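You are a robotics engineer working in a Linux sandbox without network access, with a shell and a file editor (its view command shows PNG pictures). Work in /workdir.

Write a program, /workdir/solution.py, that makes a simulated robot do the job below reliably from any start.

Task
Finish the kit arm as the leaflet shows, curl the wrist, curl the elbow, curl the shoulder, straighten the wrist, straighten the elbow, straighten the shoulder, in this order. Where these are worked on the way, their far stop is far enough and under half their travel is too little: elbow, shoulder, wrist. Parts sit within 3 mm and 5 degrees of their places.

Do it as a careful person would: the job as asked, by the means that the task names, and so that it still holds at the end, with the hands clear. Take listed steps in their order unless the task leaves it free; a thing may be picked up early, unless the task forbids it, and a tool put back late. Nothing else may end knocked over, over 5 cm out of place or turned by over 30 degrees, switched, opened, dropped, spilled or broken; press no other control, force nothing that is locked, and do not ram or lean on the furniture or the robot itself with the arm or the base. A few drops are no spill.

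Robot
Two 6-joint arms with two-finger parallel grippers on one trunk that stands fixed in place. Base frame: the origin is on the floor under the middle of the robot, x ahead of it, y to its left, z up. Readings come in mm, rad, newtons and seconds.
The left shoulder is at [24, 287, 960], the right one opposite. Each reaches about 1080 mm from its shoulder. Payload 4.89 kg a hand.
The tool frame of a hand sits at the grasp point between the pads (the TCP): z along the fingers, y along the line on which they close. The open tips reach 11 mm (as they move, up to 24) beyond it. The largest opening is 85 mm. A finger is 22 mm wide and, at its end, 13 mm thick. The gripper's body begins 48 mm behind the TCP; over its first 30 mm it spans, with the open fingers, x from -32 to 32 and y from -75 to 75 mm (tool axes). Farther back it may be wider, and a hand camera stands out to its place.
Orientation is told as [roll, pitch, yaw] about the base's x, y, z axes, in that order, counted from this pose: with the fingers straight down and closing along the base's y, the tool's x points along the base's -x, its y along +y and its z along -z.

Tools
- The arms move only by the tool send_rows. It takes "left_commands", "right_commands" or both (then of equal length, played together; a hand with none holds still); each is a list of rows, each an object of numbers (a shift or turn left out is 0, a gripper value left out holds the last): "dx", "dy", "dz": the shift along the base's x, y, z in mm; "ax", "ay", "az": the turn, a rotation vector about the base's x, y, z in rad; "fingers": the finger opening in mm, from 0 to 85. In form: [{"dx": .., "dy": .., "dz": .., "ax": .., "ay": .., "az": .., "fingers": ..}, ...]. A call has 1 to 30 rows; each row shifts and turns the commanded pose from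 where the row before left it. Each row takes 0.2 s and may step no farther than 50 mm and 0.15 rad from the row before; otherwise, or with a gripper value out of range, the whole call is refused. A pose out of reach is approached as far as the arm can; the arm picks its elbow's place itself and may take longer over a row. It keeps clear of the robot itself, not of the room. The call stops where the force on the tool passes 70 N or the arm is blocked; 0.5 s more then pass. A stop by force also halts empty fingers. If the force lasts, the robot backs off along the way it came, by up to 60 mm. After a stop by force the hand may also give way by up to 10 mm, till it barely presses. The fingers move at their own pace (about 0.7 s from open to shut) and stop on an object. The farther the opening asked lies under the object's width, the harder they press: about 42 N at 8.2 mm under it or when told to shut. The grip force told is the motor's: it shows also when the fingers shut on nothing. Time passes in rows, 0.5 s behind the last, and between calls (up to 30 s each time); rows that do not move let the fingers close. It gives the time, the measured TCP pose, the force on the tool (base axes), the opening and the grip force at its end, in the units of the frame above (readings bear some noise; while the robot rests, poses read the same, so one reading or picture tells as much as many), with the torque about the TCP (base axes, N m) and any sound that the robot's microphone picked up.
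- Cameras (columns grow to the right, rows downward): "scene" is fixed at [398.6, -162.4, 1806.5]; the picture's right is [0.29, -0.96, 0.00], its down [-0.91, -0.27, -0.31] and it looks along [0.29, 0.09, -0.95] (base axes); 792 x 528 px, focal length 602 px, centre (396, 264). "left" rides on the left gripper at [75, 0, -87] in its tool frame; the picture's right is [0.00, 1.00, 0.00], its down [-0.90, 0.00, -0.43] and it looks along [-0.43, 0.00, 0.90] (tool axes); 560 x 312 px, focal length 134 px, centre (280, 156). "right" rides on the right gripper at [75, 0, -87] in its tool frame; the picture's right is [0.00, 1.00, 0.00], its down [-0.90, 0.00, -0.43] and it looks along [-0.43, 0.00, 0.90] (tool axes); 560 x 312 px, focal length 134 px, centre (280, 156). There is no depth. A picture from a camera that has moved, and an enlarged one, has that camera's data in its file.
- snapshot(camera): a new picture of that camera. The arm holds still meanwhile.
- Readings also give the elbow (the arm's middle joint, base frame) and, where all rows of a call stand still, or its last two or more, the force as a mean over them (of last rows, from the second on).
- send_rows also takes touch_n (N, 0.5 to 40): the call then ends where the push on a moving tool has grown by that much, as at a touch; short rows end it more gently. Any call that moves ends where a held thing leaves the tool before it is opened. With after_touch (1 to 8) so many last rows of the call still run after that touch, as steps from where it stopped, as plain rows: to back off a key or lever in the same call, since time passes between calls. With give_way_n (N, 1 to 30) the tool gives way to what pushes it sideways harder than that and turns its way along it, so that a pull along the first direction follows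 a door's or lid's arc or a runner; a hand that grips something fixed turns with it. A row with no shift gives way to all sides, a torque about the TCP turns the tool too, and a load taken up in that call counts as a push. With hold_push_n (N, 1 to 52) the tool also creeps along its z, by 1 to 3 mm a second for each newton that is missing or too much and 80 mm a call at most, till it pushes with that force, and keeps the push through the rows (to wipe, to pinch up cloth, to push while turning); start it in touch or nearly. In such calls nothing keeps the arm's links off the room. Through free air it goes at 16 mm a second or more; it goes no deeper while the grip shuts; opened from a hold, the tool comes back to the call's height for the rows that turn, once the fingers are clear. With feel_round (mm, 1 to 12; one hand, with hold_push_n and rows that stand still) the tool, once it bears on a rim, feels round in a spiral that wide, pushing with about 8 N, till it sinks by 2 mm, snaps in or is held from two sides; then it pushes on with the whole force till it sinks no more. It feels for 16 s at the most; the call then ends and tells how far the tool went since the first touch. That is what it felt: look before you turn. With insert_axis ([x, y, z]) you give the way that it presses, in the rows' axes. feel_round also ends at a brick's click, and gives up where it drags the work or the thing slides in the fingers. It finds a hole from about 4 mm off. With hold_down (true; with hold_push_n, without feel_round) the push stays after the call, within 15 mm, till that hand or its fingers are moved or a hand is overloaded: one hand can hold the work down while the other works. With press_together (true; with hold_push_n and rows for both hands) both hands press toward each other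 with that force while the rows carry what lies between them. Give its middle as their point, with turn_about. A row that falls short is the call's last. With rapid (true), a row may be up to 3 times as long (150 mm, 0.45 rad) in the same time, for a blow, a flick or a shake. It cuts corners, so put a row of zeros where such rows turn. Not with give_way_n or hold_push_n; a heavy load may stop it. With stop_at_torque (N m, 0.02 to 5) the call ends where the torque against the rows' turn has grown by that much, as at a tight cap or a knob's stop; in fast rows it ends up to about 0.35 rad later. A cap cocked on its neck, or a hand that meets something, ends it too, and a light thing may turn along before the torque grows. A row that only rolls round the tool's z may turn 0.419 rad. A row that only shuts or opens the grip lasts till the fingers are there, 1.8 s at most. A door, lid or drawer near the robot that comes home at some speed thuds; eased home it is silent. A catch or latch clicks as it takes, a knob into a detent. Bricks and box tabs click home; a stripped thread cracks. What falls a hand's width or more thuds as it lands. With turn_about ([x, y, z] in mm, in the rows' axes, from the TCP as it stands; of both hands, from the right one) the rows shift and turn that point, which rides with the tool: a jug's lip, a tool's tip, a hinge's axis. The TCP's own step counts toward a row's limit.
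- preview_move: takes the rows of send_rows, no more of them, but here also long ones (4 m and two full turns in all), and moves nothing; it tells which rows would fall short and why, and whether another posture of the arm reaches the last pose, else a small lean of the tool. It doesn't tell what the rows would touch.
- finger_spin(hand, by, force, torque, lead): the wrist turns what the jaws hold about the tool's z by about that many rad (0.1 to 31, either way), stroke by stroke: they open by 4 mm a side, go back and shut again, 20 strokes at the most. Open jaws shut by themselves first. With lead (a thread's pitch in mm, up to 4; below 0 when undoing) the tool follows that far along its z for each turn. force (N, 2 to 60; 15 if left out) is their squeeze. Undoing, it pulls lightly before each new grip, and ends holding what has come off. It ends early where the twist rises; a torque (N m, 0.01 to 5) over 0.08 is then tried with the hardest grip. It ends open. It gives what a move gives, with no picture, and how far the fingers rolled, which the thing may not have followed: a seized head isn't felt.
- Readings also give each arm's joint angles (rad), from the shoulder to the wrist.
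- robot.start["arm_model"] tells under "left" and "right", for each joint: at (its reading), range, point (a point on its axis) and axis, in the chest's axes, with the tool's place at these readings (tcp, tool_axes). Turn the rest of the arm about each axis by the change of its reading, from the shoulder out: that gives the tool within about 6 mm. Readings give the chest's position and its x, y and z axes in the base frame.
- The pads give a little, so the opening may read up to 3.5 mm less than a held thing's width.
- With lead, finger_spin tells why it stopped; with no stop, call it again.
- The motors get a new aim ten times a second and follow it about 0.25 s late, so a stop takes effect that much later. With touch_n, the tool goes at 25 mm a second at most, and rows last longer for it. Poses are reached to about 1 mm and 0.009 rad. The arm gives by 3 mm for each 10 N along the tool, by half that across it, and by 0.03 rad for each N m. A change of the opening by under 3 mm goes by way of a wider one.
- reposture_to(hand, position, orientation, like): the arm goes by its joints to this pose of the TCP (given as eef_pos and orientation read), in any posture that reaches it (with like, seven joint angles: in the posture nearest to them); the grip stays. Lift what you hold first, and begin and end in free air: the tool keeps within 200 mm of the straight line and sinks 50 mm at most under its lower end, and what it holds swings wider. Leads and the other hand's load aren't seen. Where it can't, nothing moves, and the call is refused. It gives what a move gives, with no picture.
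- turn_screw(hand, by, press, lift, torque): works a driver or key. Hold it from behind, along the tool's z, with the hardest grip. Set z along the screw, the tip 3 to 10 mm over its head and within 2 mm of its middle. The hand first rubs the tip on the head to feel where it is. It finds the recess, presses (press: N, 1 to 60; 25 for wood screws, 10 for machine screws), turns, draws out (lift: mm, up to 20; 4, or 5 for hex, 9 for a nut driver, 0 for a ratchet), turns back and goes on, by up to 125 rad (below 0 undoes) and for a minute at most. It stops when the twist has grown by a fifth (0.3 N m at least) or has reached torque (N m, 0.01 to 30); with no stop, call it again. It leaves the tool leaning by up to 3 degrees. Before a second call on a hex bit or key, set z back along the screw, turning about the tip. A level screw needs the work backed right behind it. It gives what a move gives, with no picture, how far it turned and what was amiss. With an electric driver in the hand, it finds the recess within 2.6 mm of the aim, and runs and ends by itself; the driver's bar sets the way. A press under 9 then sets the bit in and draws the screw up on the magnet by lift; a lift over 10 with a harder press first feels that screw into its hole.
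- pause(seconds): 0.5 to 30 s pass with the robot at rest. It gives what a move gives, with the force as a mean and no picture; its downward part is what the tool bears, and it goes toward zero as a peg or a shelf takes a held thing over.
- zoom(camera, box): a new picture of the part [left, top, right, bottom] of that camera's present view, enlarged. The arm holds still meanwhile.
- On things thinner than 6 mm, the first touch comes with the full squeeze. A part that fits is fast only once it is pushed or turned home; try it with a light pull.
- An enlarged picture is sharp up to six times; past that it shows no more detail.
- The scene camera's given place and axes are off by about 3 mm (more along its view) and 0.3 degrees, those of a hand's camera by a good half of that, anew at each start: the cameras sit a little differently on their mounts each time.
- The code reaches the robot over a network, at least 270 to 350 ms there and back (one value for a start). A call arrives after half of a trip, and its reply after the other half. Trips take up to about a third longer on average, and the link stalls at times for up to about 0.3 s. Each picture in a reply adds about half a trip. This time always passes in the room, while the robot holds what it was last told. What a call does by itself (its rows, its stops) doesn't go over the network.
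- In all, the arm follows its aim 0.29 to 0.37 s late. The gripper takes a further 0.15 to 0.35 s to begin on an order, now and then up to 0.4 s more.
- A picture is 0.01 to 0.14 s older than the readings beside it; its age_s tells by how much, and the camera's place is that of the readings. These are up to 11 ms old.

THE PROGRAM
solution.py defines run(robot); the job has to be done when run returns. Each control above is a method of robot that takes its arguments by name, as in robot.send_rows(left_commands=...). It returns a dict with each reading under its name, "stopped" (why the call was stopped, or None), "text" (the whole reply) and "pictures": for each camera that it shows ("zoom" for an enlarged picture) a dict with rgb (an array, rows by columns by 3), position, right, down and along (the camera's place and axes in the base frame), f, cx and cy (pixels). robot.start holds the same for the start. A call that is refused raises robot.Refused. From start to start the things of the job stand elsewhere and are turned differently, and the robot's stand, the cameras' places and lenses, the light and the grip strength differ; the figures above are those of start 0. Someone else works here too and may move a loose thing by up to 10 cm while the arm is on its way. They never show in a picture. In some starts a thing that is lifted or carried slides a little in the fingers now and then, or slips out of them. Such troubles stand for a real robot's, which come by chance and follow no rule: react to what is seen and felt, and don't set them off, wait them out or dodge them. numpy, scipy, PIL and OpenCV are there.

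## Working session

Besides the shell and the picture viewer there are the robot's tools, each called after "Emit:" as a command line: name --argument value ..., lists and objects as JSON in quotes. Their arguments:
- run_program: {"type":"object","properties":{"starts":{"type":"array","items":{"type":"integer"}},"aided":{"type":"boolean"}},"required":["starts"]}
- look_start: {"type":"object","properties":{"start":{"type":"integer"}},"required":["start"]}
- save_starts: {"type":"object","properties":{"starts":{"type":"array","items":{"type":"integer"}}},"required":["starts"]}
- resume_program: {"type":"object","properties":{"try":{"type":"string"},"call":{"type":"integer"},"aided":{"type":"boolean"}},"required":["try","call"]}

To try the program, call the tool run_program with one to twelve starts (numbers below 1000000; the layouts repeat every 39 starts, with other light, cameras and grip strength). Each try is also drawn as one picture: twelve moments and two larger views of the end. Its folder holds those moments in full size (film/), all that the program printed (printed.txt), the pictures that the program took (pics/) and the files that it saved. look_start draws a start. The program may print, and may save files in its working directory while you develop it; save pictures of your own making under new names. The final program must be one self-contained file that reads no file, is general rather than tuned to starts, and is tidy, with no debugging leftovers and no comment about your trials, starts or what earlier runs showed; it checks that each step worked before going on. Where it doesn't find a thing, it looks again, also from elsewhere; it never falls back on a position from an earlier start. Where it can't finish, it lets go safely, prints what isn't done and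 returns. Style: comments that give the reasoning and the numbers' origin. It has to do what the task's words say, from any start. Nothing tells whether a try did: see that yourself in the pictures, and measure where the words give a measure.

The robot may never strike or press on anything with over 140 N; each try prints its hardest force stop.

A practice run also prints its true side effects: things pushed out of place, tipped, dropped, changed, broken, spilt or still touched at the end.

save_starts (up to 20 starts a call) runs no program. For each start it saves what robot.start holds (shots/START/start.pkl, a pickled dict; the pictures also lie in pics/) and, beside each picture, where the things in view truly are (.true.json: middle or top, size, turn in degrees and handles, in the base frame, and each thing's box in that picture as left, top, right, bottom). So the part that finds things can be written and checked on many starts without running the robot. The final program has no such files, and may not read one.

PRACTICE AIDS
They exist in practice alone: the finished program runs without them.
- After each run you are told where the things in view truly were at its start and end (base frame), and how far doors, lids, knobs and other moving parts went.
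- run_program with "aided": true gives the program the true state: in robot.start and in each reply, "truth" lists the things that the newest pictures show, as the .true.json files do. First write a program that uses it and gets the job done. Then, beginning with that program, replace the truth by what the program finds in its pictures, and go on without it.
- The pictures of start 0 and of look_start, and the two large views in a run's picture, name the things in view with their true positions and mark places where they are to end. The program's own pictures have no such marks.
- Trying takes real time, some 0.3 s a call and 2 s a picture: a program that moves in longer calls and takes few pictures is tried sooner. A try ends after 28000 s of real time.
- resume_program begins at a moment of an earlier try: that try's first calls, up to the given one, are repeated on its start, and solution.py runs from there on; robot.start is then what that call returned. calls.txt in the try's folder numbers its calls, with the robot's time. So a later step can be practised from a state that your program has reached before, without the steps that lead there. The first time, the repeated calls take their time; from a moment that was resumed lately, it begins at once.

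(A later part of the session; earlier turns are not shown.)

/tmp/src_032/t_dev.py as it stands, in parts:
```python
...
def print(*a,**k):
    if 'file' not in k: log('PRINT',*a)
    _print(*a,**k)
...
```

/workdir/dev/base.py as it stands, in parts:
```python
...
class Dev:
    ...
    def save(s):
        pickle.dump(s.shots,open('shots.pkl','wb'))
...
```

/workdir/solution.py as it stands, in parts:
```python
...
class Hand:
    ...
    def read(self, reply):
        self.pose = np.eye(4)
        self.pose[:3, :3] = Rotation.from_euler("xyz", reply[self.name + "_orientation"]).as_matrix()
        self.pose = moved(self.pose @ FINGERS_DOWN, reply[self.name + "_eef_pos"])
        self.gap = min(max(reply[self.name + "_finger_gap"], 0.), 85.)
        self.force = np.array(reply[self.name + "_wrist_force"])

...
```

View /tmp/ends.png

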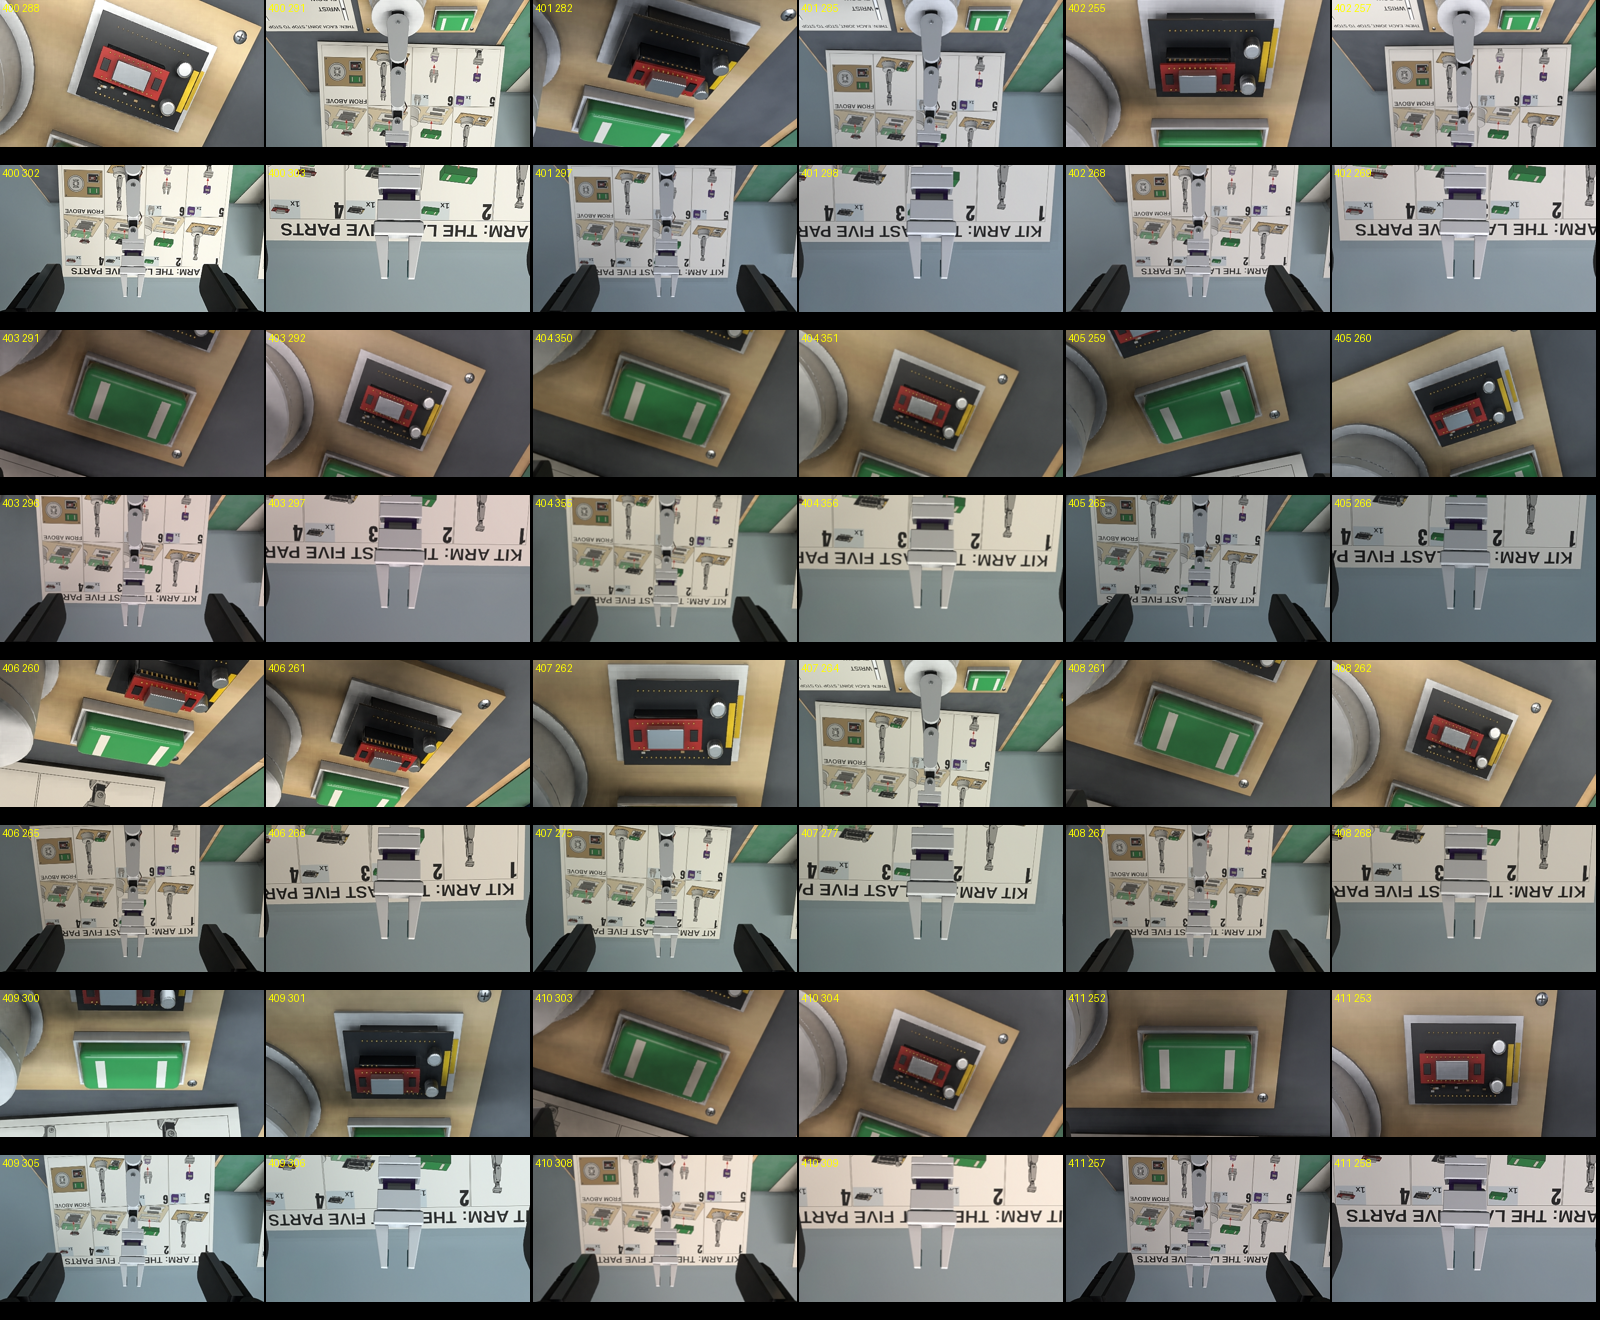

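```bash
cd /workdir; for s in 404 409; do ls runs/032_start$s/pics | grep zoom.png | sed 's/_zoom.png//' | tr '\n' ' '; echo; done; python3 - <<'E'
from PIL import Image, ImageDraw
import glob
def sheet(s,lo,hi,out):
    z=[f for f in sorted(glob.glob(f'runs/032_start{s}/pics/*_zoom.png')) if lo<=int(f[-12:-9])<=hi]
    W=Image.new('RGB',(1600,((len(z)+5)//6)*155))
    for i,f in enumerate(z):
        im=Image.open(f).convert('RGB'); im.thumbnail((264,153)); ImageDraw.Draw(im).text((2,2),f'{s} {f[-12:-9]}',fill='yellow'); W.paste(im,((i%6)*266,(i//6)*155))
    return W
A=[sheet(410,100,205,0),sheet(404,25,75,0),sheet(409,25,190,0)]
W=Image.new('RGB',(1600,sum(a.height+10 for a in A))); y=0
for a in A: W.paste(a,(0,y)); y+=a.height+10
W.save('/tmp/inc.png'); print(W.size)
E
```

```text
001 002 006 007 008 010 011 012 013 014 017 018 021 022 025 026 029 042 043 044 047 049 052 065 077 079 091 104 106 117 131 134 144 157 160 163 164 166 167 168 169 171 172 173 174 176 179 182 184 187 189 192 193 194 195 197 199 202 211 233 234 243 244 247 255 269 271 272 273 275 276 277 287 288 300 301 314 315 324 325 335 336 347 348 350 351 352 354 355 356 
001 002 006 007 009 010 011 012 013 014 017 018 021 022 025 026 029 032 033 034 037 039 042 054 064 068 069 072 073 076 077 079 090 102 105 116 128 132 134 144 156 158 174 175 177 178 179 180 181 182 183 184 185 186 189 191 195 203 215 218 219 220 222 223 224 234 235 248 249 263 264 275 276 285 286 297 298 300 301 302 304 305 306 
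(1600, 1890)
```

View /tmp/inc.png

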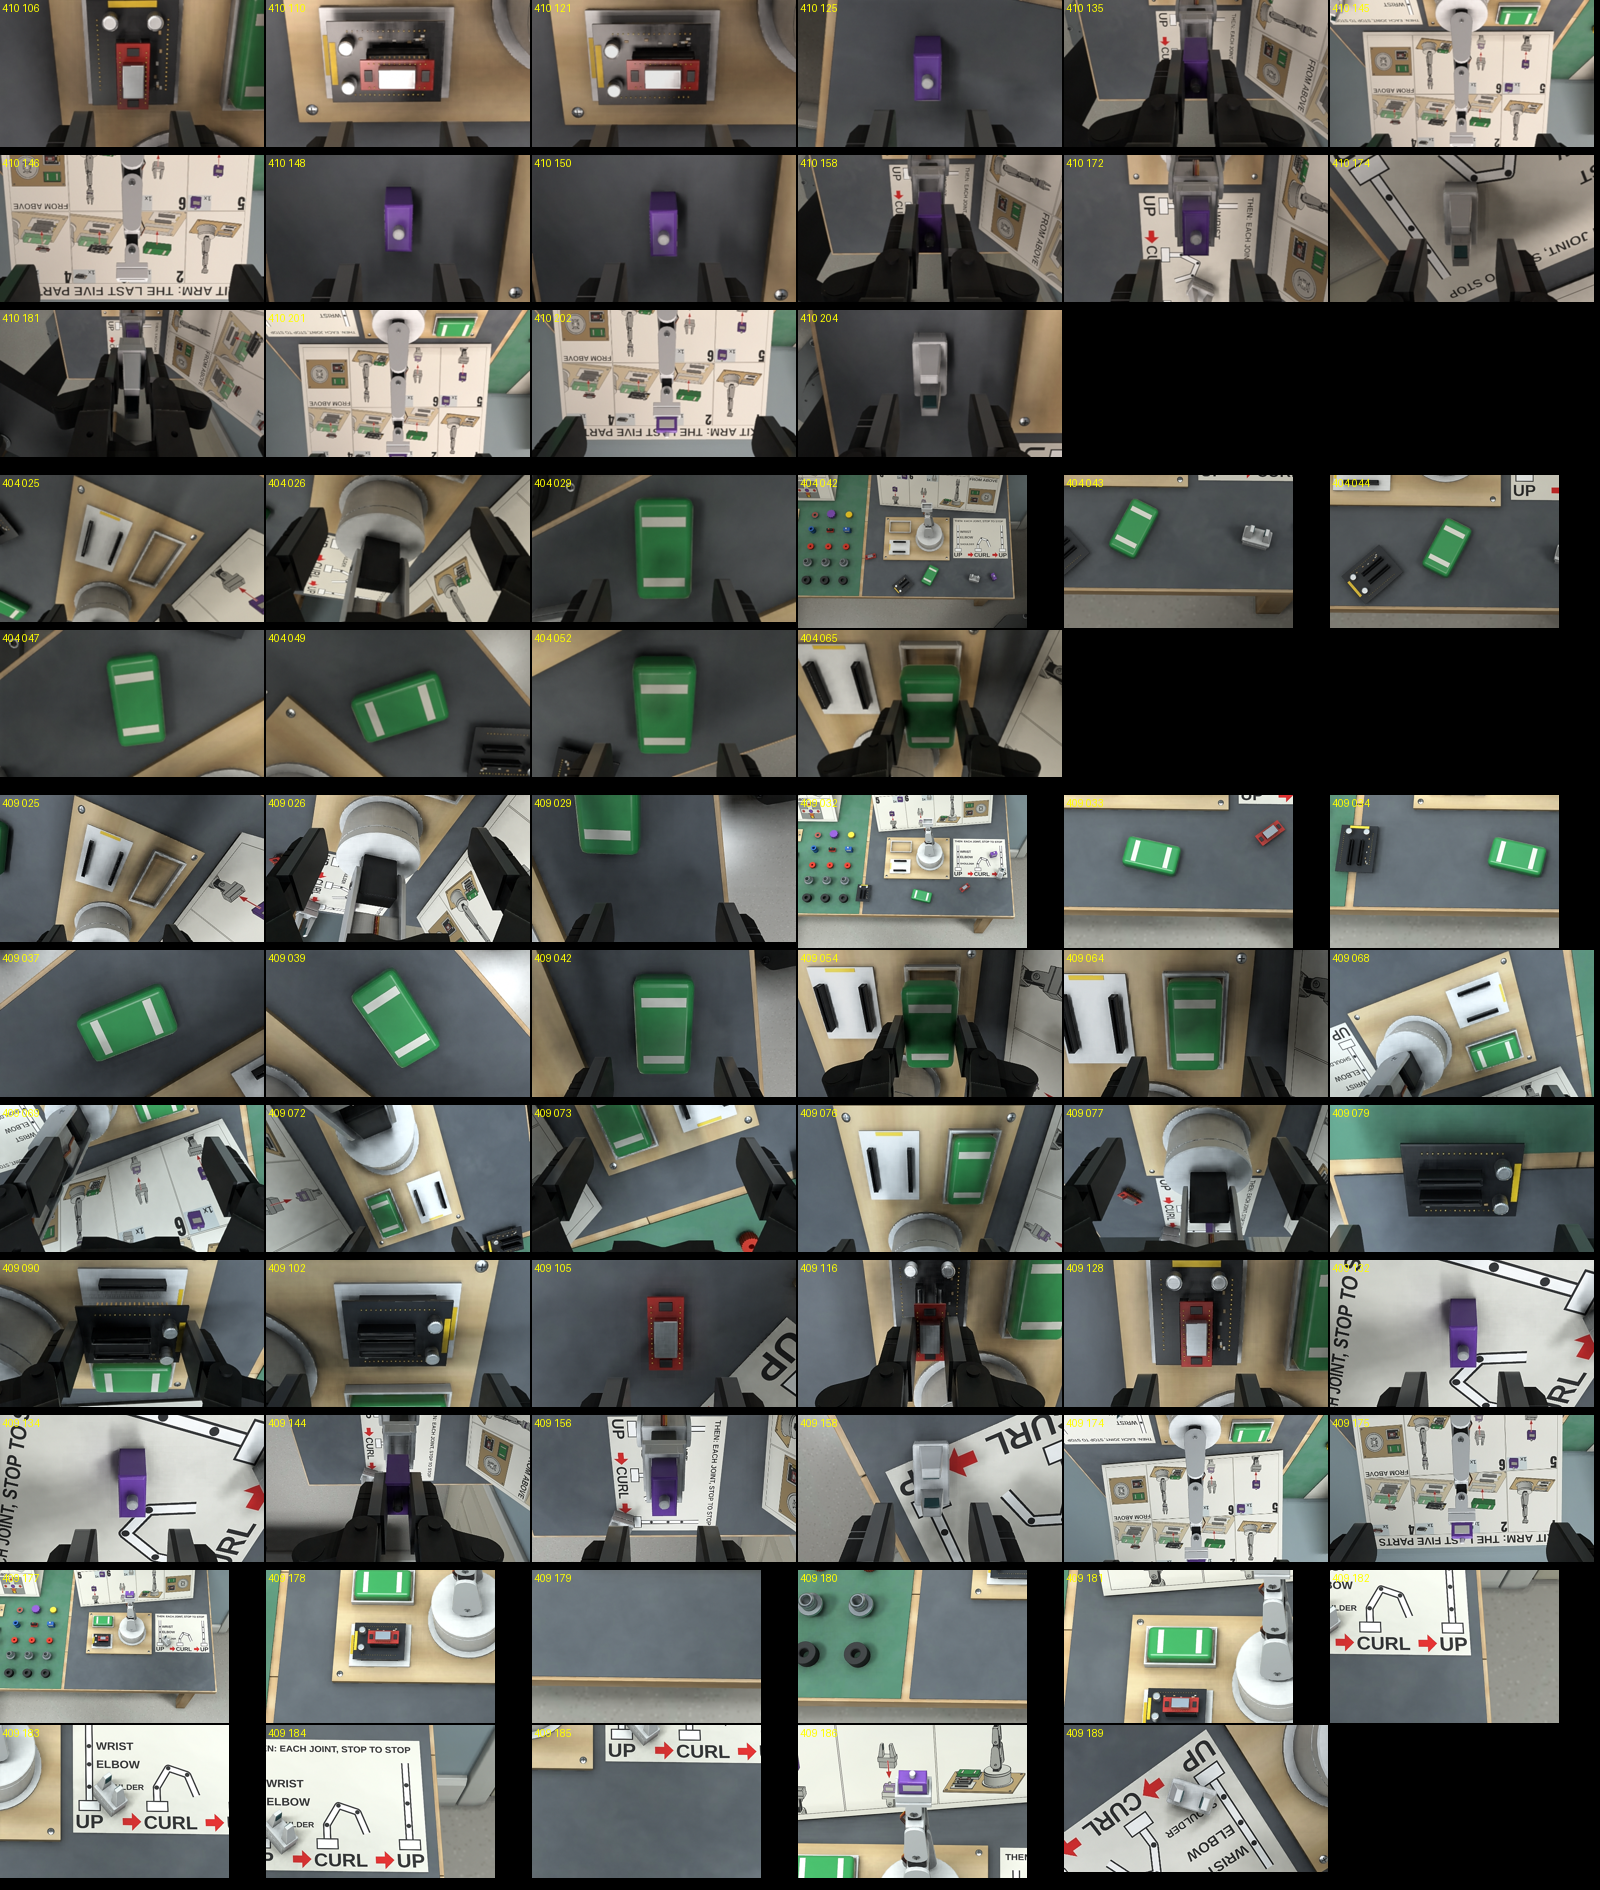

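```bash
cd /workdir; md5sum solution.py runs/032_start411/solution.py; grep -nE "open\(|pickle|truth|imwrite|\.save|np\.load|log\(|TODO|DEBUG" solution.py; grep -niE "#.*(trial|start [0-9]|earlier run|practice|debug)" solution.py; sed -n 1,45p solution.py; python3 - <<'E'
import ast,re
s=open('solution.py').read(); t=ast.parse(s)
names=[n.name for n in ast.walk(t) if isinstance(n,(ast.FunctionDef,ast.ClassDef))]
names+=[x.id for n in t.body if isinstance(n,ast.Assign) for tt in n.targets for x in ast.walk(tt) if isinstance(x,ast.Name)]
names+=[(a.asname or a.name).split('.')[0] for n in t.body if isinstance(n,(ast.Import,ast.ImportFrom)) for a in n.names]
print('unused:',[n for n in set(names) if len(re.findall(r'\b'+n+r'\b',s))<2])
E
rm -rf __pycache__
```

```text
cb6c4ee8d0a17fd09cd17f544612c1ee  solution.py
cb6c4ee8d0a17fd09cd17f544612c1ee  runs/032_start411/solution.py
"""Finishes the kit arm and works its three joints from stop to stop.

Things are found by sliding their outlines over the pictures, and measured by fitting their edges.
Grips and paths are chosen by trying many against a model of the robot and of what stands around it.
"""
import contextlib
import copy
import functools
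import itertools
import math
import re
from collections import Counter, namedtuple

import cv2
import numpy as np
from scipy.spatial import ConvexHull
from scipy.spatial.transform import Rotation

DEG = math.pi / 180
inv = np.linalg.inv
norm = np.linalg.norm


class Trouble(Exception):
    """A step did not work; the text tells what was seen or felt."""


# ---------------------------------------------------------------- frames
# A pose is a 4 x 4 matrix. Lengths are in mm, angles in rad.

def shift(x=0., y=0., z=0.):
    pose = np.eye(4)
    pose[:3, 3] = x, y, z
    return pose


def turn(x=0., y=0., z=0.):
    pose = np.eye(4)
    pose[:3, :3] = Rotation.from_rotvec([x, y, z]).as_matrix()
    return pose


def carry(pose, points):
    return np.asarray(points, float) @ pose[:3, :3].T + pose[:3, 3]

unused: []
```

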